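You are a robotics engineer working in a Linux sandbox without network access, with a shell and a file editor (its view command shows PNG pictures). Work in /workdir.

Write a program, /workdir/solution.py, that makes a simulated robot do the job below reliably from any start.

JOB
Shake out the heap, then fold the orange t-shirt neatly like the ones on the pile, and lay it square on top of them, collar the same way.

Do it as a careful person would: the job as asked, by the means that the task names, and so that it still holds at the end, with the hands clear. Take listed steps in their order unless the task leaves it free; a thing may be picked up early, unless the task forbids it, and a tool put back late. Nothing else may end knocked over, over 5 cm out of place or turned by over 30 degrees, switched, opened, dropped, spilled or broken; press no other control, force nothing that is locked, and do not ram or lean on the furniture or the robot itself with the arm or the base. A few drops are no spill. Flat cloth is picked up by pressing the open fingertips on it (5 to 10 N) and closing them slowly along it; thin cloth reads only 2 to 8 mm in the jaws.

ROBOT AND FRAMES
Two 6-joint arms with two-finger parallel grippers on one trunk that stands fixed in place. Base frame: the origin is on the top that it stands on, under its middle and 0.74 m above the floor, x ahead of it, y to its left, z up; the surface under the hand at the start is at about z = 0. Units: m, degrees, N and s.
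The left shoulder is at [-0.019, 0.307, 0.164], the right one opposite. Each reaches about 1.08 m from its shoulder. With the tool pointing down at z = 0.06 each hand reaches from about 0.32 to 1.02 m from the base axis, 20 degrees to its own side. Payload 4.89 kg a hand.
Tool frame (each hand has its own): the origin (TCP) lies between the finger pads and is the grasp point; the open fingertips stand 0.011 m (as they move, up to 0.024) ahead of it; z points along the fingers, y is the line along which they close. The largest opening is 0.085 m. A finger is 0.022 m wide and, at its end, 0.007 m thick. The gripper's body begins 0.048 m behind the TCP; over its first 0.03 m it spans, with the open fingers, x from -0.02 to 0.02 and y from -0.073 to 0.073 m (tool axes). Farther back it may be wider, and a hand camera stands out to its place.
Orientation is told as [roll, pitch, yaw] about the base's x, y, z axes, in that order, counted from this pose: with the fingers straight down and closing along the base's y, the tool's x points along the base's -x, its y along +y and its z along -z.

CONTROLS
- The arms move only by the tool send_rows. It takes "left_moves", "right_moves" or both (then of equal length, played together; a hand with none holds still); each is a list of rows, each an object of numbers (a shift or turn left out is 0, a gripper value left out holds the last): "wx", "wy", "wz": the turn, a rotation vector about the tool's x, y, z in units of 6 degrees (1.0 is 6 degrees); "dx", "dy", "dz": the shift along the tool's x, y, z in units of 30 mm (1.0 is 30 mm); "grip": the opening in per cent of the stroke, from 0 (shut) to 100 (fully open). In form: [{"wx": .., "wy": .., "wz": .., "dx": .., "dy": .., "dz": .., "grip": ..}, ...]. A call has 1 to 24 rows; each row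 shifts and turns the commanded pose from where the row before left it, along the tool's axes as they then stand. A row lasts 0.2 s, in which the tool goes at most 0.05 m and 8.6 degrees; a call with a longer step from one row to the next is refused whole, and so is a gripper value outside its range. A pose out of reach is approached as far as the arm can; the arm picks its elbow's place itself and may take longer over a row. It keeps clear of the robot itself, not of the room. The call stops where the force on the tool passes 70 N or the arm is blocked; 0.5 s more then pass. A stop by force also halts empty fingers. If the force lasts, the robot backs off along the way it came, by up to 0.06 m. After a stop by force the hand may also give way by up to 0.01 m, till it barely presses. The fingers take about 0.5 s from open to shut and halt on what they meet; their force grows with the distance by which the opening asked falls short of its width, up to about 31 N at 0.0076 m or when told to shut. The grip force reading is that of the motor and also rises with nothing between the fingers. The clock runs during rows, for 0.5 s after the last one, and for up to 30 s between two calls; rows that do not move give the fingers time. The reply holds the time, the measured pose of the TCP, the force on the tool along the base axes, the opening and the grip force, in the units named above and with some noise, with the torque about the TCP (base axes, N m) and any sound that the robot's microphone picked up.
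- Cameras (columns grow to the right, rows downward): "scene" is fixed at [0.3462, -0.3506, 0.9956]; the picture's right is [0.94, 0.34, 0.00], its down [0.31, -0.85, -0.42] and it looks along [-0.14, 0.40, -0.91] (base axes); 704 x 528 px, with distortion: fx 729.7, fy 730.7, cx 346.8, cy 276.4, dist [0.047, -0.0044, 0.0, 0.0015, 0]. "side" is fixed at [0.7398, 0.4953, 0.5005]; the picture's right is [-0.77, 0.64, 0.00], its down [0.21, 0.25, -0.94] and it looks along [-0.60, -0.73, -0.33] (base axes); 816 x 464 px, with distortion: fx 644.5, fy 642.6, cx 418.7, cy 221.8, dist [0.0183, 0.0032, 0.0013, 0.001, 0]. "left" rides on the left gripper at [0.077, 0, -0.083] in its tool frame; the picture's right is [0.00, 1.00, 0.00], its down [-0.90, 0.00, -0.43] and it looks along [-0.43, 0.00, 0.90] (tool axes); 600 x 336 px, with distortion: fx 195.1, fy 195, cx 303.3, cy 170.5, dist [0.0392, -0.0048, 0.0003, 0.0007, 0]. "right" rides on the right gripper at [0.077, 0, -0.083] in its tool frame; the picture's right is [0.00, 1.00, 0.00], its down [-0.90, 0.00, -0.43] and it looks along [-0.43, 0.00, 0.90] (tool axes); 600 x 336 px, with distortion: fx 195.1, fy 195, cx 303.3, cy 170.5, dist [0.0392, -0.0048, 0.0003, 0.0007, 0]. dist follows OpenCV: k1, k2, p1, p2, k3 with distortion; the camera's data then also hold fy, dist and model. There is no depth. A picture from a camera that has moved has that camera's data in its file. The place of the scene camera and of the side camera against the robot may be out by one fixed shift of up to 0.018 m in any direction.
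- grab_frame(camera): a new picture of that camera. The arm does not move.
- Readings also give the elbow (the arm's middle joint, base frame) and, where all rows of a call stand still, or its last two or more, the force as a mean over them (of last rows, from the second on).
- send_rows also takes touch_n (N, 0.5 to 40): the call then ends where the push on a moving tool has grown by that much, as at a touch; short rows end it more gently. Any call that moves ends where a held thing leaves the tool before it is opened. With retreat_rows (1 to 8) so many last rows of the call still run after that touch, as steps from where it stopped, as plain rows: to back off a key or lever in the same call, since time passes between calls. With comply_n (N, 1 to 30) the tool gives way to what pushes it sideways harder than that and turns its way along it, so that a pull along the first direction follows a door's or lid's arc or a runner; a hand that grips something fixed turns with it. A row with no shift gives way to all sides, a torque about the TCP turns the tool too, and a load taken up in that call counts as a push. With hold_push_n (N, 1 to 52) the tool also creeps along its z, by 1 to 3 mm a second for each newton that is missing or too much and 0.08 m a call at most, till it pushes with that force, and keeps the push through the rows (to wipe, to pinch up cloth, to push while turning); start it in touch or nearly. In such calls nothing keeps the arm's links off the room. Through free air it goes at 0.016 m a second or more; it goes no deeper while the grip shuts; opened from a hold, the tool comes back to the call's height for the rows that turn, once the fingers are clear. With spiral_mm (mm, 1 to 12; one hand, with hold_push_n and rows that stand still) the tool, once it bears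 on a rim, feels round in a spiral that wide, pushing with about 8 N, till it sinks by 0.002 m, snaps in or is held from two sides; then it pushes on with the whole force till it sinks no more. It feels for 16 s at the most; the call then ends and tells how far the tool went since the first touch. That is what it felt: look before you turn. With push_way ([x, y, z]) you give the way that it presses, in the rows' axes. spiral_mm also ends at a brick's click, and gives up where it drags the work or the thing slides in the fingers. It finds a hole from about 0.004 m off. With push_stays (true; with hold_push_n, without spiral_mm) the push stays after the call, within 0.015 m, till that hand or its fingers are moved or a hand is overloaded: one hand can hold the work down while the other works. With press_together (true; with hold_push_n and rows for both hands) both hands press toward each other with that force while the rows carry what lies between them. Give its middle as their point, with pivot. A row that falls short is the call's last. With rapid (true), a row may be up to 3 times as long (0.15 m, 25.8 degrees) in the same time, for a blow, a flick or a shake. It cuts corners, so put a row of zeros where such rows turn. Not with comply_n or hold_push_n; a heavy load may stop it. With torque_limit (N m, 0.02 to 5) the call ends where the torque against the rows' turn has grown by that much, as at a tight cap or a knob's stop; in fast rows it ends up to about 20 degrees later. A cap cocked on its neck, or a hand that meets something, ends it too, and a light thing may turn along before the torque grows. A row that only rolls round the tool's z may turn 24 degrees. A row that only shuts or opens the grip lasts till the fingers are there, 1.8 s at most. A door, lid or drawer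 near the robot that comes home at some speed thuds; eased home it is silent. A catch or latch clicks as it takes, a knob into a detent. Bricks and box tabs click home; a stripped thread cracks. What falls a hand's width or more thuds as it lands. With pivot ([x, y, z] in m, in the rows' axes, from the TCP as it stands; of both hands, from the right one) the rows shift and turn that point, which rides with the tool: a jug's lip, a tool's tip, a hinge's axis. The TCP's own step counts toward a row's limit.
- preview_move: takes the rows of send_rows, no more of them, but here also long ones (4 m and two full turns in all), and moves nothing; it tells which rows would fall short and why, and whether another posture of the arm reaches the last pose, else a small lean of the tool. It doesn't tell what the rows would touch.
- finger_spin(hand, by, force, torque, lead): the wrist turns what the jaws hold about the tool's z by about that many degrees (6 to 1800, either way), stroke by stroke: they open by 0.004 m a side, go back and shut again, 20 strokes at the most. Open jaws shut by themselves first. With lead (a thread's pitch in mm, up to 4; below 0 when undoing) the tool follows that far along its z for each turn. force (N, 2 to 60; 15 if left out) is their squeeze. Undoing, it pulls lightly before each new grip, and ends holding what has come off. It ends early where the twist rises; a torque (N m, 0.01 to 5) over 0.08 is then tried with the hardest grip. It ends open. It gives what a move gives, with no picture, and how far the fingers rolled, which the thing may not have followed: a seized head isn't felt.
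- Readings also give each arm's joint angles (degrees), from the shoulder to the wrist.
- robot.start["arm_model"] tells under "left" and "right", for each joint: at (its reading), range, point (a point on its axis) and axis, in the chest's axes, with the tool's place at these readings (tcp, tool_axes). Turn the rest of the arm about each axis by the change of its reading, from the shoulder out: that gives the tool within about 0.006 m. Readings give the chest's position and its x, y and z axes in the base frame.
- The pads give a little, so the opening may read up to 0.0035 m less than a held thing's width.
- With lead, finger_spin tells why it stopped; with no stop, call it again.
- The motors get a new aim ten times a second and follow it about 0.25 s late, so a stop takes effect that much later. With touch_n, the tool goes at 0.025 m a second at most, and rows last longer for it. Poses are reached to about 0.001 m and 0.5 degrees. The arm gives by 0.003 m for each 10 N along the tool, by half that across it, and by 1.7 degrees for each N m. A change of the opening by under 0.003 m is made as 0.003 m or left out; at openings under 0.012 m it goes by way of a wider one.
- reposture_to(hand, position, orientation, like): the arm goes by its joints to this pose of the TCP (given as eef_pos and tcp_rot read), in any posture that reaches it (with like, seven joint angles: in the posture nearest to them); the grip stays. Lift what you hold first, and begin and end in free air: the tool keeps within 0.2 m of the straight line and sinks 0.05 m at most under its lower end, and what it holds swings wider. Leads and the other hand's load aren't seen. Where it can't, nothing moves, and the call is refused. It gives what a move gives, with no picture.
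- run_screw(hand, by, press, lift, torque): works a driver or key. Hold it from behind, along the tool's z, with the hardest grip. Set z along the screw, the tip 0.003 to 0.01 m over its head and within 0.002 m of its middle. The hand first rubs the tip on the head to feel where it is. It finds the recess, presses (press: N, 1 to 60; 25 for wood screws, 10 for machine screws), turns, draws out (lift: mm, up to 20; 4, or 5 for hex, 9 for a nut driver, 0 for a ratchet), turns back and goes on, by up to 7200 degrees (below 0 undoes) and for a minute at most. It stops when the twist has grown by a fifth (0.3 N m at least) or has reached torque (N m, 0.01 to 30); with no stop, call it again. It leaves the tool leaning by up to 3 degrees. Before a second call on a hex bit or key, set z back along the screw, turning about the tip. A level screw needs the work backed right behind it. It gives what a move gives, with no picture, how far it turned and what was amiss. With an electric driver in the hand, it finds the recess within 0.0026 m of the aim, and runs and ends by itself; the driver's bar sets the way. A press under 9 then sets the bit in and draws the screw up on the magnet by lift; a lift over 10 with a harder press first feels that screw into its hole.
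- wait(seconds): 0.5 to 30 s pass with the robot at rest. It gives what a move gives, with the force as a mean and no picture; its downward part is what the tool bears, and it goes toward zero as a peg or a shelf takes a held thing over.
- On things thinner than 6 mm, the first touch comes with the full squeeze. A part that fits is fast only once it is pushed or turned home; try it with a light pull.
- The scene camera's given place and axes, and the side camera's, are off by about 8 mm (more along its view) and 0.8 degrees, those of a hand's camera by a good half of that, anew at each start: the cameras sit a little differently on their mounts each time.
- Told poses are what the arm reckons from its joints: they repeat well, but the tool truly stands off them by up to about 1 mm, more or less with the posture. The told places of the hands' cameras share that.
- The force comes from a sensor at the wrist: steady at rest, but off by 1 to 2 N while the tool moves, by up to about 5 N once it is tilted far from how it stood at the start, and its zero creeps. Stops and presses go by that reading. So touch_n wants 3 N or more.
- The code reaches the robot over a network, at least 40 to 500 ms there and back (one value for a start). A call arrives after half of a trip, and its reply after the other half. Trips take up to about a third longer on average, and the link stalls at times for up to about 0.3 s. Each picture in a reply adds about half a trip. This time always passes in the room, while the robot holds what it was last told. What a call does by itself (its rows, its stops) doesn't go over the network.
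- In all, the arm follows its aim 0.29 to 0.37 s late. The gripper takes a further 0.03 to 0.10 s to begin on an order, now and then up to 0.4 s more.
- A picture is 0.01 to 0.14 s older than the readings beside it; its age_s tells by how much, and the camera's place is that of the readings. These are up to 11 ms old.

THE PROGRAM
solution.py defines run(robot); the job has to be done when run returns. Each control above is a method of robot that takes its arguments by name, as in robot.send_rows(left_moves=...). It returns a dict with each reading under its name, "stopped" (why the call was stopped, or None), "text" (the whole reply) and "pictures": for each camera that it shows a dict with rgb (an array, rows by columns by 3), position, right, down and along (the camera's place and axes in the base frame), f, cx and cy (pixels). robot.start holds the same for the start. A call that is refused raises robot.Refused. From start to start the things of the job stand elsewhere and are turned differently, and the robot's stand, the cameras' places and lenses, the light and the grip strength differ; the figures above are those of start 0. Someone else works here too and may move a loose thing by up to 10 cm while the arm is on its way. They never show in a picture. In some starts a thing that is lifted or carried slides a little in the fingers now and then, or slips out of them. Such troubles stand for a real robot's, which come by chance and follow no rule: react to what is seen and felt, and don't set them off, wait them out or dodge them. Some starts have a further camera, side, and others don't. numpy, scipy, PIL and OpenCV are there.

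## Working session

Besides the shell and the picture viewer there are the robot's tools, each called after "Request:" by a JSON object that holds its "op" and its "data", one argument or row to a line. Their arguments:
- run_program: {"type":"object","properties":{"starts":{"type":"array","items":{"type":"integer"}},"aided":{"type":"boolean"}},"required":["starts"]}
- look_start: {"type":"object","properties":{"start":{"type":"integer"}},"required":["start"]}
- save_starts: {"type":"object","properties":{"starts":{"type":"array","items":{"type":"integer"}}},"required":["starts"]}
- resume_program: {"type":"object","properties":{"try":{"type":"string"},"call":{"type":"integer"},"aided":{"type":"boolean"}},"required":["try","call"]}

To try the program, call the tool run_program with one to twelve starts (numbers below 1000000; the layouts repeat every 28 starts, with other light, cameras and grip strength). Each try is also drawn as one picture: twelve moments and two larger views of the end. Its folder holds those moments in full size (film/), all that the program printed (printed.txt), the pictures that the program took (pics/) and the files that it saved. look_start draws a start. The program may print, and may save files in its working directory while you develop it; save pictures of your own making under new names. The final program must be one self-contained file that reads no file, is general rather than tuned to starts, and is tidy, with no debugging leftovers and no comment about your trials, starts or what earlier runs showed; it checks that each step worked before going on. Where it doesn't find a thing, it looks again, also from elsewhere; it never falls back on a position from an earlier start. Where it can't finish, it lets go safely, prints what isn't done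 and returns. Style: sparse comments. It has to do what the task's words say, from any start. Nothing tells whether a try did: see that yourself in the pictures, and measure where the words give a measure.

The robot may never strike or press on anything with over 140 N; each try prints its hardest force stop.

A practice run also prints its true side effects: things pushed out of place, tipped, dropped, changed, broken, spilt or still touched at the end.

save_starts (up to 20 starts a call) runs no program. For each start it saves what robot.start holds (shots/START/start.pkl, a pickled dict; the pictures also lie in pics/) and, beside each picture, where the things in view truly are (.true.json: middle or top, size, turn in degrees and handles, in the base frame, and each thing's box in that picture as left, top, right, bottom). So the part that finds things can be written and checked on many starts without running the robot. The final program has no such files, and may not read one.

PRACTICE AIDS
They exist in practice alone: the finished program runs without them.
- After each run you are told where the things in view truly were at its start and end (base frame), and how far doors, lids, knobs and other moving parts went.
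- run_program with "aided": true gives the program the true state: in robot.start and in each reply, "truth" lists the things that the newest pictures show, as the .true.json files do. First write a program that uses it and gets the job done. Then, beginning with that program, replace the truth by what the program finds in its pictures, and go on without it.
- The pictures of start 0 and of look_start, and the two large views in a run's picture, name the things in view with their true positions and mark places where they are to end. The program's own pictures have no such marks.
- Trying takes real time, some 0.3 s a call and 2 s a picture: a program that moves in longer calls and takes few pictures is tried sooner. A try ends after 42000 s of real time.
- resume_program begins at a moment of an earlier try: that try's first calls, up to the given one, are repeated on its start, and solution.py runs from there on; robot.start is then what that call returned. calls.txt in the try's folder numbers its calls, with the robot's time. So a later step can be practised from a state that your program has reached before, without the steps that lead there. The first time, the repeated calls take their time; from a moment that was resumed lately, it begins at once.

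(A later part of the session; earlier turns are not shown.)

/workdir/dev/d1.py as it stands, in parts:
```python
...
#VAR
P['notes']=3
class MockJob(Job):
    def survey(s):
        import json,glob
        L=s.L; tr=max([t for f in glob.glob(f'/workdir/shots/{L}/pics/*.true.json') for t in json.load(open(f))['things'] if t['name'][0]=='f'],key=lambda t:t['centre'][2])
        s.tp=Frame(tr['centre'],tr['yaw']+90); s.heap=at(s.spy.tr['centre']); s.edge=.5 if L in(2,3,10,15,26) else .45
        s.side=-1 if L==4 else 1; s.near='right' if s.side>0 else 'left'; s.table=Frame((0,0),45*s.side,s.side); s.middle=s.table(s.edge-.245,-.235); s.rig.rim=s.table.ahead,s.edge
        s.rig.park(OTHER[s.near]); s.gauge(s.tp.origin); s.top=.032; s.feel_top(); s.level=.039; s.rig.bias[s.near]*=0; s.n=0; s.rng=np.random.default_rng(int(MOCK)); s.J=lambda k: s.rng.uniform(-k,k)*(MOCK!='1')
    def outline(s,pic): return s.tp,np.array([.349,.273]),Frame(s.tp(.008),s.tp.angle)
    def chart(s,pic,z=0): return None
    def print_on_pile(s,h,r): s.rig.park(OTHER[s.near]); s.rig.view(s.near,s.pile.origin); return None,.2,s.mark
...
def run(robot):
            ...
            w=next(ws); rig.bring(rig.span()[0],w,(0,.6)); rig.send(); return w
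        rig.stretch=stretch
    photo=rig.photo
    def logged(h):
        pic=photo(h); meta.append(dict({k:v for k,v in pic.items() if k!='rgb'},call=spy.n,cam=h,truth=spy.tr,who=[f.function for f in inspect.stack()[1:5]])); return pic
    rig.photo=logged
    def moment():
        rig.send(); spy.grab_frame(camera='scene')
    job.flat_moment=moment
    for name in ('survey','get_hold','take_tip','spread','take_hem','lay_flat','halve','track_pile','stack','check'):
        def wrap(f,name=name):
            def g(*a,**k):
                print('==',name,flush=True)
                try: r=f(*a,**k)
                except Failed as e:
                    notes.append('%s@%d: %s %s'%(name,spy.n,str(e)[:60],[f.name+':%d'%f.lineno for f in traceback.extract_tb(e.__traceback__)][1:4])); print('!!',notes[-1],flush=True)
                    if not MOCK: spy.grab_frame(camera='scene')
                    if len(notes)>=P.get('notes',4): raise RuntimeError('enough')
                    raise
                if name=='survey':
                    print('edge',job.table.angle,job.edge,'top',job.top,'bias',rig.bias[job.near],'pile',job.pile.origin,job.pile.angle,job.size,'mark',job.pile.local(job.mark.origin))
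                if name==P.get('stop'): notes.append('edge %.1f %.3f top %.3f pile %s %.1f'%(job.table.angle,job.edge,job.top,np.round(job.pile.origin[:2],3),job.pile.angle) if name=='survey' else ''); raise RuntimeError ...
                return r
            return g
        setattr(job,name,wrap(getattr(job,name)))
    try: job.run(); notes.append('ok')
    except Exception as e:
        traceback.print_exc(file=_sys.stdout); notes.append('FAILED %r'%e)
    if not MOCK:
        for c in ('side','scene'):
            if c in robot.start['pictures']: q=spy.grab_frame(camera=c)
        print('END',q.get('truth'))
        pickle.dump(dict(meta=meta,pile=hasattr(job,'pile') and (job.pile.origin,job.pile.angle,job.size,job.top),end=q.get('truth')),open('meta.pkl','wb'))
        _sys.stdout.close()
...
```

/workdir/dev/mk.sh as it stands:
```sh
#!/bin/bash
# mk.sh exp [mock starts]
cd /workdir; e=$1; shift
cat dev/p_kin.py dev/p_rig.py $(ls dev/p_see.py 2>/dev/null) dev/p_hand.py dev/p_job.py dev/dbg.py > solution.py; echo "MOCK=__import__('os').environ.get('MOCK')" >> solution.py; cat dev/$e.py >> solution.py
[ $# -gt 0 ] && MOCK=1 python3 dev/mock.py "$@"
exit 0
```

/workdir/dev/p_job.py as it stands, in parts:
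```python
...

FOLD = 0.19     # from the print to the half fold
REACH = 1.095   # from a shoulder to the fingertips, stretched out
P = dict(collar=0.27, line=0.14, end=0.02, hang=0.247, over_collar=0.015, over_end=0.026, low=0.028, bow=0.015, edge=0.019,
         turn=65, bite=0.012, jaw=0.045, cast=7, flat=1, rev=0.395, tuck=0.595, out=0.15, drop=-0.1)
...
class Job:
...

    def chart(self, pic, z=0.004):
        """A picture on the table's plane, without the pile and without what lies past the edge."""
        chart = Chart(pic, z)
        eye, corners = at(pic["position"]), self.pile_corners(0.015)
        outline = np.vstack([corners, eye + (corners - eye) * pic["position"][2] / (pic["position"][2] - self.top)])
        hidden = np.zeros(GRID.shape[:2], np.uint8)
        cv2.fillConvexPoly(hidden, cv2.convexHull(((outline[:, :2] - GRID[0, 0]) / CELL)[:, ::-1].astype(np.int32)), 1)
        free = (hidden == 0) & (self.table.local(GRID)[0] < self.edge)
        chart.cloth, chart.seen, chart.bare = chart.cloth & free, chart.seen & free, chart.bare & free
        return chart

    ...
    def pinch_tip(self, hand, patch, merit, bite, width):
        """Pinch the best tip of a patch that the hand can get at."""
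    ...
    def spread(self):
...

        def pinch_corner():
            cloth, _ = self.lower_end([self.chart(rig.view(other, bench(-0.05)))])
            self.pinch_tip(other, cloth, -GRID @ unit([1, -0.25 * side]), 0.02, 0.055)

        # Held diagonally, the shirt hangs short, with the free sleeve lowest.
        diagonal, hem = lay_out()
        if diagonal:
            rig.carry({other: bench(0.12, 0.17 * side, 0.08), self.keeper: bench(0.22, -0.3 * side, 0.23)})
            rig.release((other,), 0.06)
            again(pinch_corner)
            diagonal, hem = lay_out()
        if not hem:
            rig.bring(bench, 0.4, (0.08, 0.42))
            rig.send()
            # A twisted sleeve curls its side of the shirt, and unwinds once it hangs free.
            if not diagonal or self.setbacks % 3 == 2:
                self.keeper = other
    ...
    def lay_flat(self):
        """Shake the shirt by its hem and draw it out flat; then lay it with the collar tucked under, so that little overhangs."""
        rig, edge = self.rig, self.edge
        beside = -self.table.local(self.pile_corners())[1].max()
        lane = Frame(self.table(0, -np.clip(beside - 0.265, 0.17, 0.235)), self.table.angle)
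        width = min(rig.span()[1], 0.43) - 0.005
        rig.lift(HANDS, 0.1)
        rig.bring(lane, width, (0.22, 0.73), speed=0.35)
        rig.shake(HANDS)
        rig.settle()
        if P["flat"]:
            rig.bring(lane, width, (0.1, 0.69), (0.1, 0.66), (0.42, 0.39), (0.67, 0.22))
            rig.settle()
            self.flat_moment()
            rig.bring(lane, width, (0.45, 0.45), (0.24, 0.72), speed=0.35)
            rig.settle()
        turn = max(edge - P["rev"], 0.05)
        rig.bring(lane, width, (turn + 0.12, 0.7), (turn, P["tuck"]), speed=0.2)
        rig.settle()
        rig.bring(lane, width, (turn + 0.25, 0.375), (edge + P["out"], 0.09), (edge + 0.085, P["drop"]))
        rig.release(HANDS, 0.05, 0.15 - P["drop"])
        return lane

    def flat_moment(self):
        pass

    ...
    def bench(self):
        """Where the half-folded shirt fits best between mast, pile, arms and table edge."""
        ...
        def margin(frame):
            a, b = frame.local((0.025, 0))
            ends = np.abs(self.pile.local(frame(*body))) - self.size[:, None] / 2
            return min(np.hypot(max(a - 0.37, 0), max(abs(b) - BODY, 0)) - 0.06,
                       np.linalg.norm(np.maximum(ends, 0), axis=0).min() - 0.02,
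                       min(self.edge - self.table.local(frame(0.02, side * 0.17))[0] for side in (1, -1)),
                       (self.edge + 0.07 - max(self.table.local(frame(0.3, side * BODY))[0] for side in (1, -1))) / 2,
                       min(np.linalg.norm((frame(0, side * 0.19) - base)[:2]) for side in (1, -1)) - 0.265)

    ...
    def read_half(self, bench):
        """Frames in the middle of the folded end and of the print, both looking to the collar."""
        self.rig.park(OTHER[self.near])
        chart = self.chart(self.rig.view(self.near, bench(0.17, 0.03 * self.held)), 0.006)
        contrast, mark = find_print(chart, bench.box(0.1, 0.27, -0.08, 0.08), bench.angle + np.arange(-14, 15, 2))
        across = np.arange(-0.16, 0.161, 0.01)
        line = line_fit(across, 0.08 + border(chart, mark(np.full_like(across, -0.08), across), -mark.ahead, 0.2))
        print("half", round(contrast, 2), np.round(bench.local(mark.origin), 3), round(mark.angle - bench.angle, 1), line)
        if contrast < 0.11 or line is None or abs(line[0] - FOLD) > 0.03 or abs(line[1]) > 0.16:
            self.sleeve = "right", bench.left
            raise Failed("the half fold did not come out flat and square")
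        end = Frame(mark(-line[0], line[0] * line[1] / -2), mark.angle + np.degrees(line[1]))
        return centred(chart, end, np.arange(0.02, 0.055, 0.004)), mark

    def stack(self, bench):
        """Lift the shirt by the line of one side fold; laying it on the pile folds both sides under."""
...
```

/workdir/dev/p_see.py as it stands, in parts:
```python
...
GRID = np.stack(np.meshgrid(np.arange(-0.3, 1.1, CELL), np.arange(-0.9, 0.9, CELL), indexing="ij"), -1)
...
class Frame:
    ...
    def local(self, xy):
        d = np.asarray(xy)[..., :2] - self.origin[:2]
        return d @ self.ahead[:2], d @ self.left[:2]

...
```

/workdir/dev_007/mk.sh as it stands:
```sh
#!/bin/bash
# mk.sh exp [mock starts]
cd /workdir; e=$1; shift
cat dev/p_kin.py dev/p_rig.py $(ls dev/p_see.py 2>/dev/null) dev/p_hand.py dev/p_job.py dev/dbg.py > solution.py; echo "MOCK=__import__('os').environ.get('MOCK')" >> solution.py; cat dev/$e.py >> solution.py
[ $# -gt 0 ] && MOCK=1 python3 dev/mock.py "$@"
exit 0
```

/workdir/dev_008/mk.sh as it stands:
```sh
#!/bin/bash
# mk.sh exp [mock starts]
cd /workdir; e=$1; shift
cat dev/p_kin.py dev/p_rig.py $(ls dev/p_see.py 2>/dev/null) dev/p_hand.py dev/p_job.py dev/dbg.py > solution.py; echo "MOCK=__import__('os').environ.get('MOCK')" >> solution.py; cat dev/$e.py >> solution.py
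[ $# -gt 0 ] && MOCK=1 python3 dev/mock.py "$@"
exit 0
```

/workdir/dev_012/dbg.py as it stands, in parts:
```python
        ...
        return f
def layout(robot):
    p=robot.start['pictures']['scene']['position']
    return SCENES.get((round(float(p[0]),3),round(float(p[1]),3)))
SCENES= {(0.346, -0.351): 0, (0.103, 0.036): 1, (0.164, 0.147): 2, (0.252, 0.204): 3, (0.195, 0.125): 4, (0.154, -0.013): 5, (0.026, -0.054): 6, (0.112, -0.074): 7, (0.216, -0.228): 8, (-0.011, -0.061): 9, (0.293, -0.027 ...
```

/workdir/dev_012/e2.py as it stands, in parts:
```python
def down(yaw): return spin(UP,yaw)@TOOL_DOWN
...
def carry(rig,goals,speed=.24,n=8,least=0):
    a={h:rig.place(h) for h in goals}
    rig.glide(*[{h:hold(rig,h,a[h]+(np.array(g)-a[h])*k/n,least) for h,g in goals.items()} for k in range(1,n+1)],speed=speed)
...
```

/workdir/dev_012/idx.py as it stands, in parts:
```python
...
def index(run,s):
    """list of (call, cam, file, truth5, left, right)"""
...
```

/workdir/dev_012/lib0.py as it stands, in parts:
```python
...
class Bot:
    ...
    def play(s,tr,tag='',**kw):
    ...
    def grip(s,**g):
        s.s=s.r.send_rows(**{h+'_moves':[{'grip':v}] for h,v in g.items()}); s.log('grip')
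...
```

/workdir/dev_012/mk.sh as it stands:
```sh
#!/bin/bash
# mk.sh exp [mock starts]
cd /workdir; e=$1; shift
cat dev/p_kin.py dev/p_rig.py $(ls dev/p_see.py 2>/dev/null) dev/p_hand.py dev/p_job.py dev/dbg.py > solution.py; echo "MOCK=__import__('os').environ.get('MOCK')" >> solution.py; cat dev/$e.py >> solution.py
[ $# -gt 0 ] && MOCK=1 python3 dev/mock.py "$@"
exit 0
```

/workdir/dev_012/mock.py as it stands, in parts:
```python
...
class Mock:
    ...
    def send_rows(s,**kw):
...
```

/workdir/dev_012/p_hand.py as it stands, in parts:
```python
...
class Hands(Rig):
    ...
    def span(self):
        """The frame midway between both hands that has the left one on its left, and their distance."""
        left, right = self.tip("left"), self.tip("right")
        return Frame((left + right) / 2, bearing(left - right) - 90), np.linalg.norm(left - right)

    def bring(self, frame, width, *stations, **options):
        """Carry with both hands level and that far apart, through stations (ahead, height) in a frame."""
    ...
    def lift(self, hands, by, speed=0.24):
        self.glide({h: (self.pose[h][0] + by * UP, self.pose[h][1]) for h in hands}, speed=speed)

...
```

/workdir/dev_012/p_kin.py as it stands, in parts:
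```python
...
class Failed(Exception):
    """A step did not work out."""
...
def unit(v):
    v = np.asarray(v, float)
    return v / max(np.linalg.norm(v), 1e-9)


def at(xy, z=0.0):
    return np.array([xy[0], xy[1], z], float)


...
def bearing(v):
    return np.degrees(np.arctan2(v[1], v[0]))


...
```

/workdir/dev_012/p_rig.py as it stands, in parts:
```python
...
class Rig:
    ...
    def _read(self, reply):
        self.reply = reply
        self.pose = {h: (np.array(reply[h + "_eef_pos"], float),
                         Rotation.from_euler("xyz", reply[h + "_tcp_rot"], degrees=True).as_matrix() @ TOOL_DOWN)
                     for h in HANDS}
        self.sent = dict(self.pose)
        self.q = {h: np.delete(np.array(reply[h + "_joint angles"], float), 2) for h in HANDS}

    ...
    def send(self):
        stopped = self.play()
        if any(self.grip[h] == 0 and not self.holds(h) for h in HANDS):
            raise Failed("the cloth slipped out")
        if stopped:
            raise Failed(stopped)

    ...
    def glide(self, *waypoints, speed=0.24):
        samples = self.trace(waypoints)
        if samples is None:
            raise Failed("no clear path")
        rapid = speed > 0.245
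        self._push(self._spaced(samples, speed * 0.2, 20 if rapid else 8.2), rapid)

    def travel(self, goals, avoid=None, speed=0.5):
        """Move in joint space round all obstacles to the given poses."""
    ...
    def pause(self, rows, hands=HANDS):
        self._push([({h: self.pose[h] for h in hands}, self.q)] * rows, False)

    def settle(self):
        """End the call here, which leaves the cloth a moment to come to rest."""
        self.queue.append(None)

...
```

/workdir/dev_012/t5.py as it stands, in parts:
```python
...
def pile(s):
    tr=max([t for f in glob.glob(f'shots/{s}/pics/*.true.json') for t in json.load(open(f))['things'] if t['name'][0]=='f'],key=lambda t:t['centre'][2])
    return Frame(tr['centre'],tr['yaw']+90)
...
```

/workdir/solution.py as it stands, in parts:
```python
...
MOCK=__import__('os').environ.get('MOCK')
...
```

View /workdir/v/a.jpg

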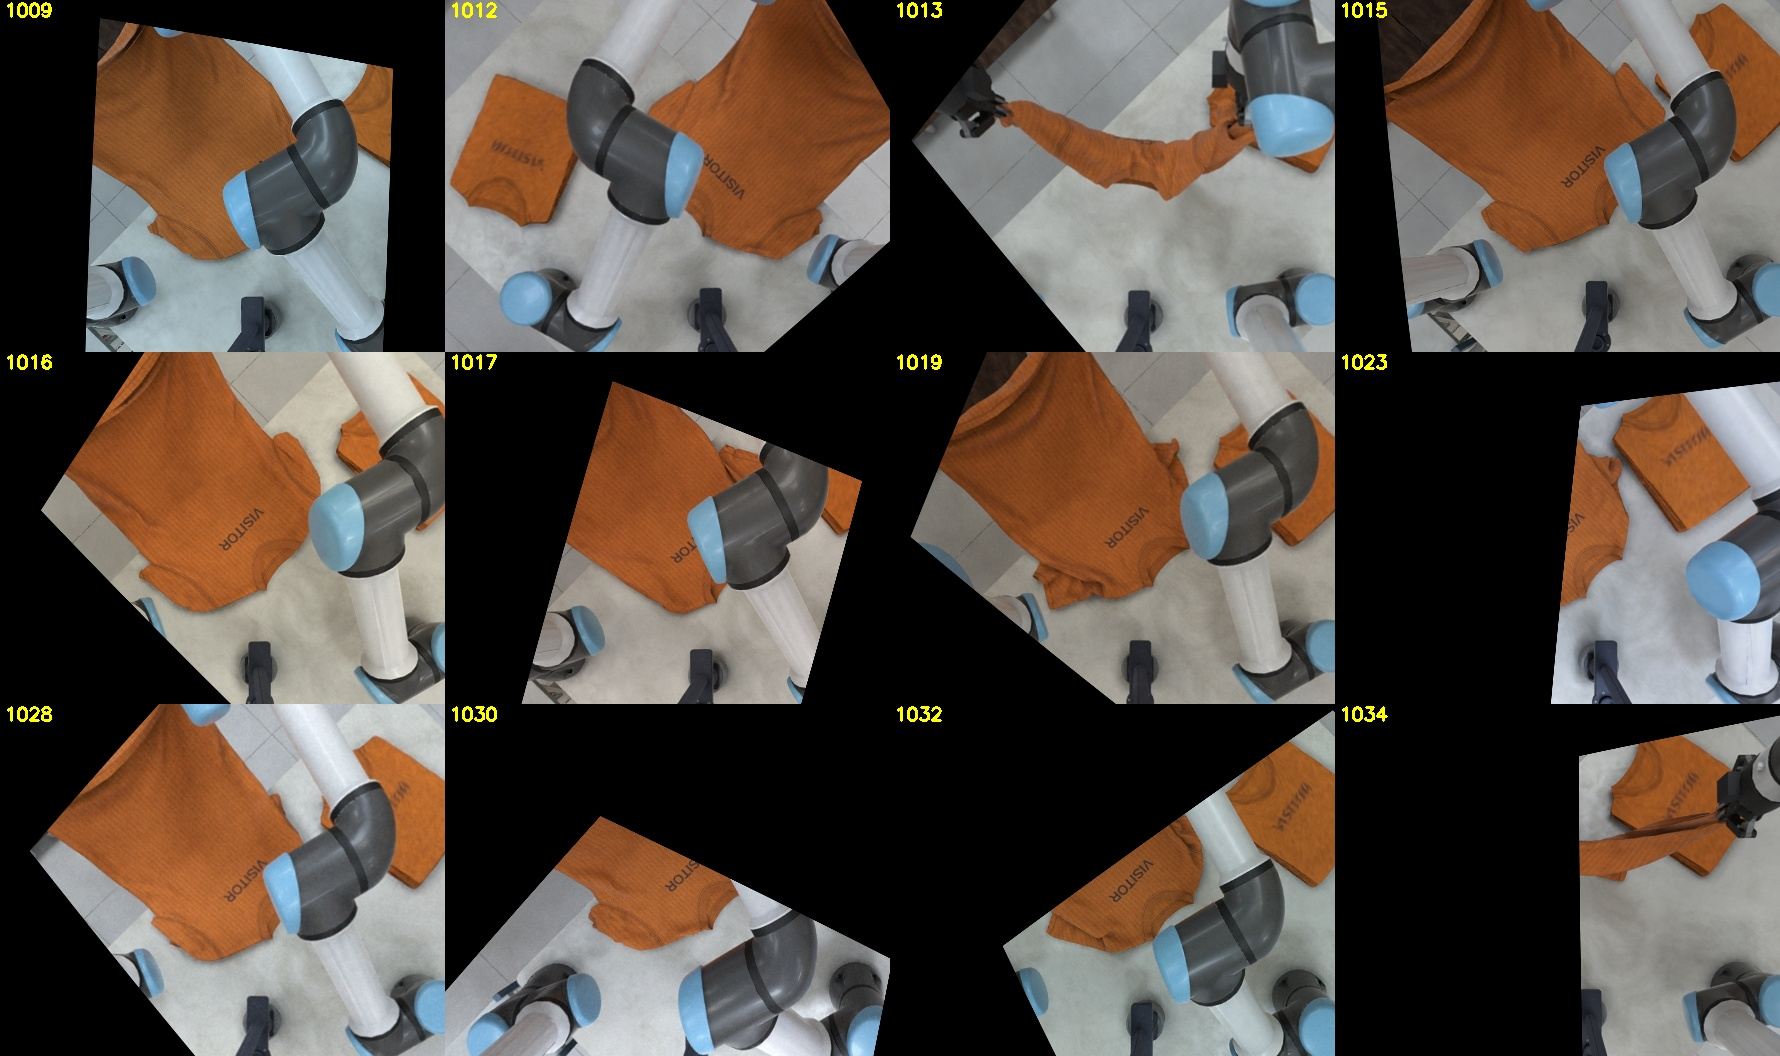

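```bash
cd /workdir; python3 - <<'E'
import json,glob
f='dev/p_job.py'; s=open(f).read()
s=s.replace("FOLD = 0.19     #","FOLD = 0.195    #").replace("over_end=0.026","over_end=0.031")
s=s.replace("def chart(self, pic, z=0.004):","def chart(self, pic, z=0.004, overhang=0.0):").replace("(self.table.local(GRID)[0] < self.edge)","(self.table.local(GRID)[0] < self.edge + overhang)")
s=s.replace("bench(0.17, 0.03 * self.held)), 0.006)","bench(0.17, 0.03 * self.held)), 0.006, 0.05)")
s=s.replace("self.table.local(frame(0.02, side * 0.17))[0]","self.table.local(frame(0, side * 0.17))[0]")
s=s.replace('''            self.pinch_tip(other, cloth, -GRID @ unit([1, -0.25 * side]), 0.02, 0.055)''','''            a, b = bench.local(GRID)
            self.pinch_tip(other, cloth, 0.25 * side * b - a - np.maximum(side * b - 0.1, 0), 0.02, 0.055)''')
s=s.replace('''            rig.carry({other: bench(0.12, 0.17 * side, 0.08), self.keeper: bench(0.22, -0.3 * side, 0.23)})
''','''            rig.bring(bench, rig.span()[1], (0.08, 0.55), (-0.09, 0.47), (0.05, 0.28))
            rig.carry({other: bench(0.14, 0.2 * side, 0.09), self.keeper: bench(0.2, -0.3 * side, 0.23)})
''')
s=s.replace('''        if P["flat"]:
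            rig.bring(lane, width, (0.1, 0.69), (0.1, 0.66), (0.42, 0.39), (0.67, 0.22))
            rig.settle()
            self.flat_moment()
            rig.bring(lane, width, (0.45, 0.45), (0.24, 0.72), speed=0.35)
            rig.settle()
''','''        rig.bring(lane, width, (0.1, 0.69), (0.1, 0.66), (0.42, 0.39), (0.65, 0.19))
        for ahead in (0.76, 0.74, 0.72, 0.7):
            with contextlib.suppress(Failed):
                rig.bring(lane, width, (ahead, 0.08))
                break
        rig.pause(3)
        rig.settle()
        self.flat_moment()
        rig.bring(lane, width, (0.65, 0.2), (0.45, 0.45), (0.24, 0.72), speed=0.35)
        rig.settle()
''')
open(f,'w').write(s)
lay={}
for L in range(28):
    t=max([t for f in glob.glob(f'shots/{L}/pics/*.true.json') for t in json.load(open(f))['things'] if t['name'][0]=='f'] or [dict(centre=[9,9,9])],key=lambda t:t['centre'][2]); lay[tuple(t['centre'][:2])]=L
print(len(lay))
f='dev/dbg.py'; s=open(f).read(); s=s[:s.index('def layout')]+'''def layout(robot):
    for t in robot.start.get('truth') or []:
        if tuple(t['centre'][:2]) in PILES: return PILES[tuple(t['centre'][:2])]
PILES=%r
'''%lay; open(f,'w').write(s)
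f='dev/d1.py'; s=open(f).read()
s=s.replace("VAR={}\n","VAR={}\nVAR={6:dict(f='right'),3:dict(f='right'),12:dict(f='redo'),14:dict(f='redo'),17:dict(f='slip'),18:dict(f='drop')}\n").replace("P['notes']=3","P['notes']=6")
s=s.replace('''    job.flat_moment=moment
''','''    job.flat_moment=moment; fault=[P.pop('f',None)]
    if fault[0]=='right': job.keeper='right'
    if fault[0]=='redo':
        chk=job.check
        def check():
            chk()
            if fault.pop() if fault else 0: raise Failed('forced redo')
        job.check=check
    if fault[0] in('slip','drop') and not MOCK:
        shake=rig.shake
        def faulty(hands,*a):
            who=inspect.stack()[1].function
            if fault and (fault[0],who) in(('slip','lay_flat'),('drop','trail')):
                fault.pop(); rig.send(); rig._read(spy.send_rows(left_moves=[dict(grip=30.)]*3)); rig._read(spy.send_rows(left_moves=[dict(grip=0.)]*3))
            shake(hands,*a)
        rig.shake=faulty
    def pats():
        h=job.near; rig.grip[h]=15.
        for a,b in((-.15,-.11),(-.15,.11),(.11,-.11),(.11,.11)):
            c=job.pile(a,b*job.held); ax=down(bearing(c-rig.arm[h].base))
            rig.travel({h:(at(c,.16),ax)}); rig.glide({h:(at(c,.105),ax)}); rig.send(); rig.glide({h:(at(c,.06),ax)},speed=.03); rig.play(touch_n=8); rig.pause(3); rig.lift((h,),.1); rig.send()
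            print('PAT',a,b,spy.tr['top_z'],spy.tr['centre'],spy.tr['corners'])
        job.check()
''')
s=s.replace("try: job.run(); notes.append('ok')","try:\n        job.run(); notes.append('ok'); print('PAT0',spy.tr['top_z'],spy.tr['centre'],spy.tr['corners'])\n        if P.get('pats',1): pats()")
s=s.replace("def chart(s,pic,z=0): return None","def chart(s,pic,z=0,o=0): return None")
open(f,'w').write(s)
E
dev/mk.sh d1;  (FAULT=quiet,curl MOCK=2 python3 dev/mock.py $(seq 0 13) & FAULT=quiet,curl MOCK=3 python3 dev/mock.py $(seq 14 27); wait) | cut -c1-250; FAULT=x MOCK=1 python3 dev/mock.py 0 2 4 | grep -B2 -A1 "grab_frame scene" | cut -c1-150
```

```text
28
0 t=258 spread@34: the shirt did not open out ['spread:1096']; ok
1 t=258 spread@34: the shirt did not open out ['spread:1096']; ok
2 t=259 spread@34: the shirt did not open out ['spread:1096']; ok
3 t=256 spread@34: the shirt did not open out ['spread:1096']; ok
4 t=254 spread@34: the shirt did not open out ['spread:1096']; ok
5 t=258 spread@34: the shirt did not open out ['spread:1096']; ok
6 t=256 spread@34: the shirt did not open out ['spread:1096']; ok
7 t=258 spread@34: the shirt did not open out ['spread:1096']; ok
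8 t=258 spread@34: the shirt did not open out ['spread:1096']; ok
9 t=258 spread@34: the shirt did not open out ['spread:1096']; ok
10 t=258 spread@34: the shirt did not open out ['spread:1096']; ok
11 t=258 spread@34: the shirt did not open out ['spread:1096']; ok
12 t=390 spread@34: the shirt did not open out ['spread:1096']; check@93: forced redo ['check:1405']; ok
13 t=258 spread@34: the shirt did not open out ['spread:1096']; ok
14 t=390 spread@34: the shirt did not open out ['spread:1096']; check@93: forced redo ['check:1405']; ok
15 t=258 spread@34: the shirt did not open out ['spread:1096']; ok
16 t=258 spread@34: the shirt did not open out ['spread:1096']; ok
17 t=258 spread@34: the shirt did not open out ['spread:1096']; ok
18 t=258 spread@34: the shirt did not open out ['spread:1096']; ok
19 t=258 spread@34: the shirt did not open out ['spread:1096']; ok
20 t=258 spread@34: the shirt did not open out ['spread:1096']; ok
21 t=258 spread@34: the shirt did not open out ['spread:1096']; ok
22 t=258 spread@34: the shirt did not open out ['spread:1096']; ok
23 t=258 spread@34: the shirt did not open out ['spread:1096']; ok
24 t=258 spread@34: the shirt did not open out ['spread:1096']; ok
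25 t=258 spread@34: the shirt did not open out ['spread:1096']; ok
26 t=259 spread@34: the shirt did not open out ['spread:1096']; ok
27 t=258 spread@34: the shirt did not open out ['spread:1096']; ok
 42 send13 t=99.7 r=3  |l 0.312 0.265 0.420 F0.0,0.0,0.0 o6.0 |r 0.600 -0.024 0.421 F0.0,0.0,0.0 o6.0 open [0.12]
 43 send14 t=103.4 r=3  |l 0.562 0.518 0.100 F0.0,0.0,0.0 o6.0 |r 0.840 0.218 0.096 F0.0,0.0,0.0 o6.0 open [0.12]
 44 grab_frame scene
      T [[0.28, -0.051, 0.004], [0.225, -0.144, 0.002], [0.188, 0.022, 0.012], [0.311, -0.116, 0.001]] [0.12, -0.178, 0.005] open 0.12 top 0.144
--
 42 send14 t=100.3 r=3  |l 0.262 0.308 0.425 F0.0,0.0,0.0 o6.0 |r 0.550 0.018 0.425 F0.0,0.0,0.0 o6.0 open [0.12]
 43 send14 t=104.0 r=3  |l 0.516 0.564 0.100 F0.0,0.0,0.0 o6.0 |r 0.795 0.264 0.096 F0.0,0.0,0.0 o6.0 open [0.12]
 44 grab_frame scene
      T [[0.28, 0.02, 0.004], [0.225, -0.073, 0.002], [0.188, 0.093, 0.012], [0.311, -0.046, 0.001]] [0.12, -0.108, 0.005] open 0.12 top 0.144
--
 42 send13 t=98.5 r=3  |l 0.576 0.001 0.421 F0.0,0.0,0.0 o6.0 |r 0.288 -0.288 0.421 F0.0,0.0,0.0 o6.0 open [0.12]
 43 send14 t=102.2 r=3  |l 0.817 -0.241 0.096 F0.0,0.0,0.0 o6.0 |r 0.539 -0.541 0.100 F0.0,0.0,0.0 o6.0 open [0.12]
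 44 grab_frame scene
      T [[0.122, 0.21, 0.004], [0.215, 0.155, 0.002], [0.048, 0.117, 0.012], [0.187, 0.24, 0.001]] [0.249, 0.049, 0.005] open 0.12 top 0.144
```

```bash
cd /workdir; dev/mk.sh d1; cp solution.py dev/sol_014.py; python3 -m py_compile solution.py && grep -n "^VAR\|notes'\]" solution.py
```

```text
1344:VAR={}
1345:VAR={6:dict(f='right'),3:dict(f='right'),12:dict(f='redo'),14:dict(f='redo'),17:dict(f='slip'),18:dict(f='drop')}
1347:P['notes']=6
```

Request:
{"op": "run_program", "data": {
  "starts": [1008,1010,1011,1012,1014,1020,1022,1025,1026,1029,1033,1040],
  "aided": true
}}

```text
start 1008: the program ran to its end; ended at 210 s after 81 calls; force stops 0; side effects: none; picture: runs/014_start1008/film.png
truly, at the start (base frame, m): orange t-shirt middle [0.22, -0.123, 0.044], its own corners (two of the hem, then the upper outer ends) [[0.28, -0.051, 0.004], [0.225, -0.144, 0.002], [0.188, 0.022, 0.012], [0.311, -0.116, 0.001]], the middle of its top edge [0.12, -0.178, 0.005], 12% lying open; folded orange t-shirt middle [0.578, -0.368, 0.029], turned -49.0 degrees; folded orange t-shirt middle [0.583, -0.366, 0.009], turned -52.0 degrees
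truly, at the end (base frame, m): orange t-shirt middle [0.569, -0.381, 0.051], its own corners (two of the hem, then the upper outer ends) [[0.652, -0.256, 0.041], [0.687, -0.328, 0.041], [0.591, -0.324, 0.04], [0.625, -0.386, 0.048]], the middle of its top edge [0.703, -0.253, 0.041], 30% lying open; folded orange t-shirt middle [0.578, -0.368, 0.029], turned -49.0 degrees; folded orange t-shirt middle [0.583, -0.366, 0.009], turned -52.0 degrees
0 t=207 ok

start 1010: the program ran to its end; ended at 254 s after 92 calls; force stops 0; side effects: none; picture: runs/014_start1010/film.png
truly, at the start (base frame, m): orange t-shirt middle [0.22, -0.052, 0.044], its own corners (two of the hem, then the upper outer ends) [[0.28, 0.02, 0.004], [0.225, -0.073, 0.002], [0.188, 0.093, 0.012], [0.311, -0.046, 0.001]], the middle of its top edge [0.12, -0.108, 0.005], 12% lying open; folded orange t-shirt middle [0.589, -0.248, 0.029], turned -30.0 degrees; folded orange t-shirt middle [0.585, -0.243, 0.009], turned -32.0 degrees
truly, at the end (base frame, m): orange t-shirt middle [0.586, -0.259, 0.05], its own corners (two of the hem, then the upper outer ends) [[0.62, -0.109, 0.048], [0.687, -0.19, 0.044], [0.59, -0.195, 0.04], [0.633, -0.252, 0.053]], the middle of its top edge [0.668, -0.096, 0.041], 31% lying open; folded orange t-shirt middle [0.589, -0.248, 0.029], turned -30.0 degrees; folded orange t-shirt middle [0.585, -0.243, 0.009], turned -32.0 degrees
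2 t=251 ok

start 1011: the program ran to its end; ended at 458 s after 162 calls; force stops 0; side effects: none; picture: runs/014_start1011/film.png
truly, at the start (base frame, m): orange t-shirt middle [0.22, -0.052, 0.044], its own corners (two of the hem, then the upper outer ends) [[0.28, 0.02, 0.004], [0.225, -0.073, 0.002], [0.188, 0.093, 0.012], [0.311, -0.046, 0.001]], the middle of its top edge [0.12, -0.108, 0.005], 12% lying open; folded orange t-shirt middle [0.565, -0.341, 0.029], turned -45.0 degrees; folded orange t-shirt middle [0.567, -0.335, 0.009], turned -47.0 degrees
truly, at the end (base frame, m): orange t-shirt middle [0.556, -0.35, 0.051], its own corners (two of the hem, then the upper outer ends) [[0.627, -0.22, 0.041], [0.669, -0.279, 0.041], [0.553, -0.309, 0.04], [0.631, -0.326, 0.049]], the middle of its top edge [0.693, -0.228, 0.041], 29% lying open; folded orange t-shirt middle [0.565, -0.341, 0.029], turned -45.0 degrees; folded orange t-shirt middle [0.567, -0.335, 0.009], turned -47.0 degrees
3 t=455 halve@59: the shirt does not lie with its print up ['halve:1173', 'read_flat:1151']; spread@93: the shirt did not open out ['spread:1096']; ok

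start 1012: the program ran to its end; ended at 382 s after 128 calls; force stops 0; side effects: none; picture: runs/014_start1012/film.png
truly, at the start (base frame, m): orange t-shirt middle [0.194, 0.149, 0.044], its own corners (two of the hem, then the upper outer ends) [[0.122, 0.21, 0.004], [0.215, 0.155, 0.002], [0.048, 0.117, 0.012], [0.187, 0.24, 0.001]], the middle of its top edge [0.249, 0.049, 0.005], 12% lying open; folded orange t-shirt middle [0.441, 0.491, 0.029], turned 67.0 degrees; folded orange t-shirt middle [0.442, 0.491, 0.009], turned 64.0 degrees
truly, at the end (base frame, m): orange t-shirt middle [0.459, 0.476, 0.052], its own corners (two of the hem, then the upper outer ends) [[0.299, 0.498, 0.041], [0.362, 0.534, 0.041], [0.417, 0.47, 0.04], [0.428, 0.551, 0.048]], the middle of its top edge [0.293, 0.564, 0.041], 28% lying open; folded orange t-shirt middle [0.441, 0.491, 0.029], turned 67.0 degrees; folded orange t-shirt middle [0.442, 0.491, 0.009], turned 64.0 degrees
4 t=378 spread@47: the shirt did not open out ['spread:1096']; ok

start 1014: the program ran to its end; ended at 418 s after 143 calls; force stops 0; side effects: none; picture: runs/014_start1014/film.png
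truly, at the start (base frame, m): orange t-shirt middle [0.22, -0.123, 0.044], its own corners (two of the hem, then the upper outer ends) [[0.28, -0.051, 0.004], [0.225, -0.144, 0.002], [0.188, 0.022, 0.012], [0.311, -0.116, 0.001]], the middle of its top edge [0.12, -0.178, 0.005], 12% lying open; folded orange t-shirt middle [0.549, -0.305, 0.029], turned -55.0 degrees; folded orange t-shirt middle [0.55, -0.301, 0.009], turned -57.0 degrees
truly, at the end (base frame, m): orange t-shirt middle [0.538, -0.315, 0.051], its own corners (two of the hem, then the upper outer ends) [[0.638, -0.206, 0.051], [0.671, -0.254, 0.041], [0.554, -0.261, 0.04], [0.577, -0.344, 0.059]], the middle of its top edge [0.682, -0.207, 0.043], 29% lying open; folded orange t-shirt middle [0.549, -0.305, 0.029], turned -55.0 degrees; folded orange t-shirt middle [0.55, -0.301, 0.009], turned -57.0 degrees
6 t=416 halve@57: the shirt does not lie with its print up ['halve:1173', 'read_flat:1151']; ok

start 1020: the program ran to its end; ended at 549 s after 221 calls; force stops 0; side effects: visitor tee is still touched; picture: runs/014_start1020/film.png
truly, at the start (base frame, m): orange t-shirt middle [0.22, -0.123, 0.044], its own corners (two of the hem, then the upper outer ends) [[0.28, -0.051, 0.004], [0.225, -0.144, 0.002], [0.188, 0.022, 0.012], [0.311, -0.116, 0.001]], the middle of its top edge [0.12, -0.178, 0.005], 12% lying open; folded orange t-shirt middle [0.548, -0.371, 0.029], turned -23.0 degrees; folded orange t-shirt middle [0.548, -0.373, 0.009], turned -25.0 degrees
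truly, at the end (base frame, m): orange t-shirt middle [0.378, -0.01, 0.196], its own corners (two of the hem, then the upper outer ends) [[0.241, -0.283, 0.014], [0.384, 0.147, 0.01], [0.416, 0.114, 0.311], [0.388, -0.207, 0.418]], the middle of its top edge [0.336, 0.079, 0.271], 24% lying open
12 t=549 check@65: forced redo ['check:1405']; spread@98: the shirt did not open out ['spread:1096']; spread@127: the shirt did not open out ['spread:1096']; spread@156: the shirt did not open out ['spread:1096']; spread@187: the shirt did not open out ['spread:1096']; spread@218: the shirt did not open out ['spread:1096']; FAILED RuntimeError('enough')

start 1022: the program ran to its end; ended at 622 s after 233 calls; force stops 0; side effects: visitor tee is still touched; picture: runs/014_start1022/film.png
truly, at the start (base frame, m): orange t-shirt middle [0.22, -0.123, 0.044], its own corners (two of the hem, then the upper outer ends) [[0.28, -0.051, 0.004], [0.225, -0.144, 0.002], [0.188, 0.022, 0.012], [0.311, -0.116, 0.001]], the middle of its top edge [0.12, -0.178, 0.005], 12% lying open; folded orange t-shirt middle [0.576, -0.345, 0.029], turned -35.0 degrees; folded orange t-shirt middle [0.569, -0.335, 0.009], turned -38.0 degrees
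truly, at the end (base frame, m): orange t-shirt middle [0.389, -0.013, 0.233], its own corners (two of the hem, then the upper outer ends) [[0.383, -0.202, 0.416], [0.391, 0.118, 0.234], [0.337, -0.045, 0.247], [0.283, -0.074, 0.007]], the middle of its top edge [0.434, -0.134, 0.111], 13% lying open
14 t=621 check@65: forced redo ['check:1405']; spread@97: the cloth slipped out ['spread:1092', 'send:269']; spread@124: the shirt did not open out ['spread:1096']; spread@159: the shirt did not open out ['spread:1096']; spread@195: the shirt did not open out ['spread:1096']; spread@230: the shirt did not open out ['spread:1096']; FAILED RuntimeError('enough')

start 1025: the program ran to its end; ended at 448 s after 185 calls; force stops 0; side effects: visitor tee is still touched; picture: runs/014_start1025/film.png
truly, at the start (base frame, m): orange t-shirt middle [0.22, -0.123, 0.044], its own corners (two of the hem, then the upper outer ends) [[0.28, -0.051, 0.004], [0.225, -0.144, 0.002], [0.188, 0.022, 0.012], [0.311, -0.116, 0.001]], the middle of its top edge [0.12, -0.178, 0.005], 12% lying open; folded orange t-shirt middle [0.555, -0.355, 0.029], turned -26.0 degrees; folded orange t-shirt middle [0.553, -0.354, 0.009], turned -28.0 degrees
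truly, at the end (base frame, m): orange t-shirt middle [0.391, 0.023, 0.179], its own corners (two of the hem, then the upper outer ends) [[0.343, 0.019, 0.25], [0.412, -0.226, 0.407], [0.393, 0.183, 0.421], [0.36, 0.114, 0.001]], the middle of its top edge [0.373, 0.225, 0.059], 16% lying open
17 t=448 lay_flat@41: the cloth slipped out ['lay_flat:1128', 'moment:1398', 'send:269']; spread@72: the shirt did not open out ['spread:1096']; spread@90: the shirt did not open out ['spread:1096']; spread@120: the shirt did not open out ['spread:1096']; spread@151: the shirt did not open out ['spread:1096']; spread@182: the shirt did not open out ['spread:1096']; FAILED RuntimeError('enough')

start 1026: the program ran to its end; ended at 294 s after 106 calls; force stops 0; side effects: none; picture: runs/014_start1026/film.png
truly, at the start (base frame, m): orange t-shirt middle [0.22, -0.123, 0.044], its own corners (two of the hem, then the upper outer ends) [[0.28, -0.051, 0.004], [0.225, -0.144, 0.002], [0.188, 0.022, 0.012], [0.311, -0.116, 0.001]], the middle of its top edge [0.12, -0.178, 0.005], 12% lying open; folded orange t-shirt middle [0.587, -0.366, 0.029], turned -24.0 degrees; folded orange t-shirt middle [0.587, -0.367, 0.009], turned -26.0 degrees
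truly, at the end (base frame, m): orange t-shirt middle [0.578, -0.389, 0.05], its own corners (two of the hem, then the upper outer ends) [[0.616, -0.244, 0.041], [0.669, -0.281, 0.041], [0.554, -0.356, 0.046], [0.644, -0.352, 0.05]], the middle of its top edge [0.659, -0.228, 0.041], 30% lying open; folded orange t-shirt middle [0.587, -0.367, 0.029], turned -24.0 degrees; folded orange t-shirt middle [0.587, -0.367, 0.009], turned -26.0 degrees
18 t=291 take_tip@21: the cloth slipped out ['take_tip:1052', 'trail:1043', 'again:862']; ok

start 1029: the program ran to its end; ended at 233 s after 81 calls; force stops 0; side effects: none; picture: runs/014_start1029/film.png
truly, at the start (base frame, m): orange t-shirt middle [0.22, -0.123, 0.044], its own corners (two of the hem, then the upper outer ends) [[0.28, -0.051, 0.004], [0.225, -0.144, 0.002], [0.188, 0.022, 0.012], [0.311, -0.116, 0.001]], the middle of its top edge [0.12, -0.178, 0.005], 12% lying open; folded orange t-shirt middle [0.559, -0.315, 0.029], turned -34.0 degrees; folded orange t-shirt middle [0.552, -0.306, 0.009], turned -37.0 degrees
truly, at the end (base frame, m): orange t-shirt middle [0.548, -0.329, 0.05], its own corners (two of the hem, then the upper outer ends) [[0.613, -0.212, 0.041], [0.669, -0.24, 0.04], [0.548, -0.285, 0.04], [0.619, -0.31, 0.046]], the middle of its top edge [0.648, -0.178, 0.041], 29% lying open; folded orange t-shirt middle [0.559, -0.315, 0.029], turned -34.0 degrees; folded orange t-shirt middle [0.552, -0.306, 0.009], turned -37.0 degrees
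21 t=230 ok

start 1033: the program ran to its end; ended at 230 s after 82 calls; force stops 0; side effects: none; picture: runs/014_start1033/film.png
truly, at the start (base frame, m): orange t-shirt middle [0.22, -0.123, 0.044], its own corners (two of the hem, then the upper outer ends) [[0.28, -0.051, 0.004], [0.225, -0.144, 0.002], [0.188, 0.022, 0.012], [0.311, -0.116, 0.001]], the middle of its top edge [0.12, -0.178, 0.005], 12% lying open; folded orange t-shirt middle [0.521, -0.393, 0.029], turned -37.0 degrees; folded orange t-shirt middle [0.515, -0.383, 0.009], turned -40.0 degrees
truly, at the end (base frame, m): orange t-shirt middle [0.518, -0.402, 0.051], its own corners (two of the hem, then the upper outer ends) [[0.579, -0.279, 0.041], [0.659, -0.345, 0.041], [0.527, -0.345, 0.04], [0.579, -0.402, 0.048]], the middle of its top edge [0.62, -0.255, 0.041], 30% lying open; folded orange t-shirt middle [0.521, -0.393, 0.029], turned -37.0 degrees; folded orange t-shirt middle [0.515, -0.383, 0.009], turned -40.0 degrees
25 t=227 ok

start 1040: the program ran to its end; ended at 220 s after 81 calls; force stops 0; side effects: none; picture: runs/014_start1040/film.png
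truly, at the start (base frame, m): orange t-shirt middle [0.194, 0.149, 0.044], its own corners (two of the hem, then the upper outer ends) [[0.122, 0.21, 0.004], [0.215, 0.155, 0.002], [0.048, 0.117, 0.012], [0.187, 0.24, 0.001]], the middle of its top edge [0.249, 0.049, 0.005], 12% lying open; folded orange t-shirt middle [0.441, 0.491, 0.029], turned 67.0 degrees; folded orange t-shirt middle [0.442, 0.491, 0.009], turned 64.0 degrees
truly, at the end (base frame, m): orange t-shirt middle [0.461, 0.476, 0.052], its own corners (two of the hem, then the upper outer ends) [[0.3, 0.506, 0.041], [0.366, 0.528, 0.041], [0.407, 0.447, 0.04], [0.433, 0.539, 0.054]], the middle of its top edge [0.297, 0.556, 0.041], 28% lying open; folded orange t-shirt middle [0.441, 0.491, 0.029], turned 67.0 degrees; folded orange t-shirt middle [0.442, 0.491, 0.009], turned 64.0 degrees
4 t=217 ok
```

```bash
cd /workdir; S=1008,1010,1011,1012,1014,1026,1029,1033,1040; python3 dev/chain.py 014 $S,1020,1022,1025 | grep .; python3 dev/fin.py 014 $S | cut -c1-135; for s in ${S//,/ }; do echo -n "$s open "; grep -o "open \[[0-9.]*\]" runs/014_start$s/log.txt | tr -d 'open []' | sort -n | tail -1 | tr '\n' ' '; grep "^PAT" runs/014_start$s/log.txt | awk '{printf "%s ", ($1=="PAT0")?$2:$4}'; echo; done
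```

```text
1008 take_t[S1/-]@19 spread[S1/s2]@27 w.698 lay_fl[H2/h1]@39 flat 0.21 half 0.19 check 0.2 check 0.2
1010 take_t[S1/-]@19 spread[S1/h0]@26 w.695 spread[S1/-]@31 spread[S1/s1]@38 w.614 lay_fl[H1/h2]@50 flat 0.19 half 0.19 check 0.1 check 0.1
1011 take_t[-/S1]@19 spread[h0/S1]@27 w.725 spread[-/S1]@32 spread[s0/S1]@40 w.645 lay_fl[h3/H2]@52 flat 0.02 !! the shirt does not lie with take_t[s/-]@69 spread[s/h0]@77 w.704 spread[s/-]@82 spread[s/s1]@90 w.549 !! the shirt did not open out  spread[s/s1]@93 take_t[-/s1]@100 spread[S1/s1]@108 w.725 lay_fl[H1/h2]@120 flat 0.2  half 0.2  check 0.2 check 0.2
1012 take_t[S2/-]@22 spread[S2/h1]@32 w.705 spread[S2/-]@37 spread[S2/s1]@44 w.606 !! the shirt did not open out  spread[S2/s1]@47 take_t[-/s1]@54 spread[H0/s1]@62 w.691 spread[-/s1]@67 spread[S1/s1]@74 w.605 lay_fl[H2/h2]@86 flat 0.21 half 0.21 check 0.2 check 0.2
1014 take_t[-/S2]@19 spread[h0/S2]@26 w.684 spread[-/S2]@31 spread[s1/S2]@38 w.615 lay_fl[h4/H1]@50 flat 0.01 !! the shirt does not lie with take_t[s/-]@67 spread[s/h0]@76 w.75 spread[s/-]@81 spread[s/s0]@89 w.576 lay_fl[H3/h3]@101 flat 0.19 half 0.18 check 0.1 check 0.1
1026 !! the cloth slipped out ['tak take_t[h49/-]@21 take_t[S1/-]@31 spread[S2/h2]@39 w.725 spread[S2/-]@44 spread[S2/s6]@52 w.616 lay_fl[H2/h2]@64 flat 0.22 half 0.22 check 0.2 check 0.2
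1029 take_t[S0/-]@19 spread[S0/s2]@27 w.732 lay_fl[H0/h3]@39 flat 0.21 half 0.2  check 0.2 check 0.2
1033 take_t[S1/-]@19 spread[S1/s1]@28 w.678 lay_fl[H2/h1]@40 flat 0.19 half 0.18 check 0.1 check 0.1
1040 take_t[S2/-]@19 spread[S2/s1]@27 w.695 lay_fl[H2/h2]@39 flat 0.2  half 0.2  check 0.2 check 0.2
1020 take_t[S2/-]@19 spread[S2/s1]@27 w.654 lay_fl[H2/h1]@39 flat 0.19 half 0.2  check 0.2 !! forced redo ['check take_t[-/s26]@76 spread[H11/s24]@83 w.648 spread[-/s25]@88 spread[h9/s22]@95 w.552 !! the shirt did not open out  spread[h10/s23]@98 take_t[-/s26]@105 spread[H7/s23]@112 spread[H7/s24]@112 w.646 spread[-/s24]@117 spread[h6/s23]@124 w.552 !! the shirt did not open out  spread[h6/s25]@127 take_t[h6/-]@134 spread[h6/S27]@141 w.668 spread[h7/-]@146 spread[h3/H0]@153 w.458 !! the shirt did not open out  spread[h5/H0]@156 take_t[-/H0]@163 spread[s2/H1]@172 w.75 spread[-/H1]@177 spread[S11/H0]@184 w.549 !! the shirt did not open out  spread[S10/H1]@187 take_t[S11/-]@194 spread[S13/h0]@202 w.725 spread[S13/-]@207 spread[S12/s1]@215 w.553 !! the shirt did not open out  spread[S12/s1]@218
1022 take_t[S2/-]@19 spread[S1/s2]@27 w.685 lay_fl[H1/h2]@39 flat 0.2  half 0.19 check 0.2 !! forced redo ['check take_t[-/h15]@76 spread[s/h16]@83 w.465 spread[-/h16]@88 spread[H5/h15]@94 w.337 !! the cloth slipped out ['spr spread[H39/h14]@97 take_t[-/h14]@103 spread[H22/h16]@109 w.414 spread[-/s26]@114 spread[H18/s26]@121 w.494 !! the shirt did not open out  spread[H19/s26]@124 take_t[H20/-]@131 spread[H20/s2]@144 w.659 spread[H20/-]@149 spread[H20/s21]@156 w.514 !! the shirt did not open out  spread[H20/s21]@159 take_t[H20/-]@166 spread[H20/s6]@178 w.588 spread[H20/-]@183 spread[H19/h2]@192 w.471 !! the shirt did not open out  spread[H19/h2]@195 take_t[H20/-]@202 take_t[H19/-]@206 spread[H20/s3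]@214 w.604 spread[H20/-]@219 spread[H19/h2]@227 w.455 !! the shirt did not open out  spread[H19/h2]@230
1025 take_t[S2/-]@19 spread[S1/s0]@27 w.695 !! the cloth slipped out ['lay lay_fl[h45/h3]@41 take_t[-/h3]@47 spread[s/h3]@56 w.765 spread[-/h2]@61 spread[s0/h2]@69 w.522 !! the shirt did not open out  spread[s0/h2]@72 take_t[s0/-]@79 spread[s0/H1]@87 w.694 !! the shirt did not open out  spread[s0/H1]@90 take_t[-/H2]@97 spread[s19/H1]@105 w.71 spread[-/H1]@110 spread[S16/H1]@117 w.534 !! the shirt did not open out  spread[S16/H1]@120 take_t[-/H2]@127 spread[s14/H1]@135 spread[s13/H1]@135 w.711 spread[-/H2]@140 spread[S0/H2]@148 w.533 !! the shirt did not open out  spread[S0/H2]@151 take_t[-/H2]@158 spread[s11/H1]@166 w.726 spread[-/H1]@171 spread[S0/H2]@179 w.546 !! the shirt did not open out  spread[S0/H2]@182
1008 corners [[-0.163, -0.134], [0.16, -0.143], [0.139, 0.147], [-0.167, 0.139]] neck [0.17  0.005] top 0.079 open 0.3 own [[0.129, 0.0
1010 corners [[-0.174, 0.136], [-0.162, -0.144], [0.163, -0.142], [0.153, 0.14]] neck [0.171 0.008] top 0.072 open 0.31 own [[0.136, 0.
1011 corners [[-0.168, 0.139], [-0.178, -0.126], [0.163, -0.129], [0.142, 0.155]] neck [ 0.17  -0.011] top 0.072 open 0.29 own [[0.129,
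1012 corners [[-0.177, 0.137], [-0.19, -0.113], [0.137, -0.132], [0.157, 0.136]] neck [ 0.165 -0.009] top 0.087 open 0.28 own [[0.133, 
1014 corners [[-0.155, -0.133], [0.15, -0.142], [0.147, 0.137], [-0.179, 0.134]] neck [0.165 0.004] top 0.09 open 0.29 own [[0.13, 0.03
1026 corners [[-0.182, 0.135], [-0.172, -0.145], [0.139, -0.142], [0.14, 0.149]] neck [ 0.156 -0.009] top 0.074 open 0.3 own [[0.124, 0
1029 corners [[-0.165, 0.148], [-0.172, -0.133], [0.147, -0.143], [0.147, 0.135]] neck [0.163 0.003] top 0.075 open 0.29 own [[0.116, 0
1033 corners [[-0.17, 0.139], [-0.158, -0.143], [0.152, -0.156], [0.148, 0.149]] neck [0.17  0.004] top 0.076 open 0.3 own [[0.126, 0.0
1040 corners [[-0.17, 0.147], [-0.173, -0.138], [0.13, -0.137], [0.148, 0.139]] neck [ 0.158 -0.004] top 0.083 open 0.28 own [[0.136, 0
1008 open 0.65 0.094 0.08 0.079 0.079 0.079 
1010 open 0.77 0.089 0.076 0.072 0.071 0.072 
1011 open 0.82 0.082 0.076 0.072 0.072 0.072 
1012 open 0.63 0.102 0.087 0.087 0.087 0.087 
1014 open 0.65 0.103 0.09 0.09 0.09 0.09 
1026 open 0.62 0.087 0.077 0.074 0.074 0.074 
1029 open 0.67 0.085 0.079 0.075 0.075 0.075 
1033 open 0.65 0.084 0.077 0.077 0.076 0.076 
1040 open 0.64 0.098 0.084 0.084 0.083 0.083 
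```

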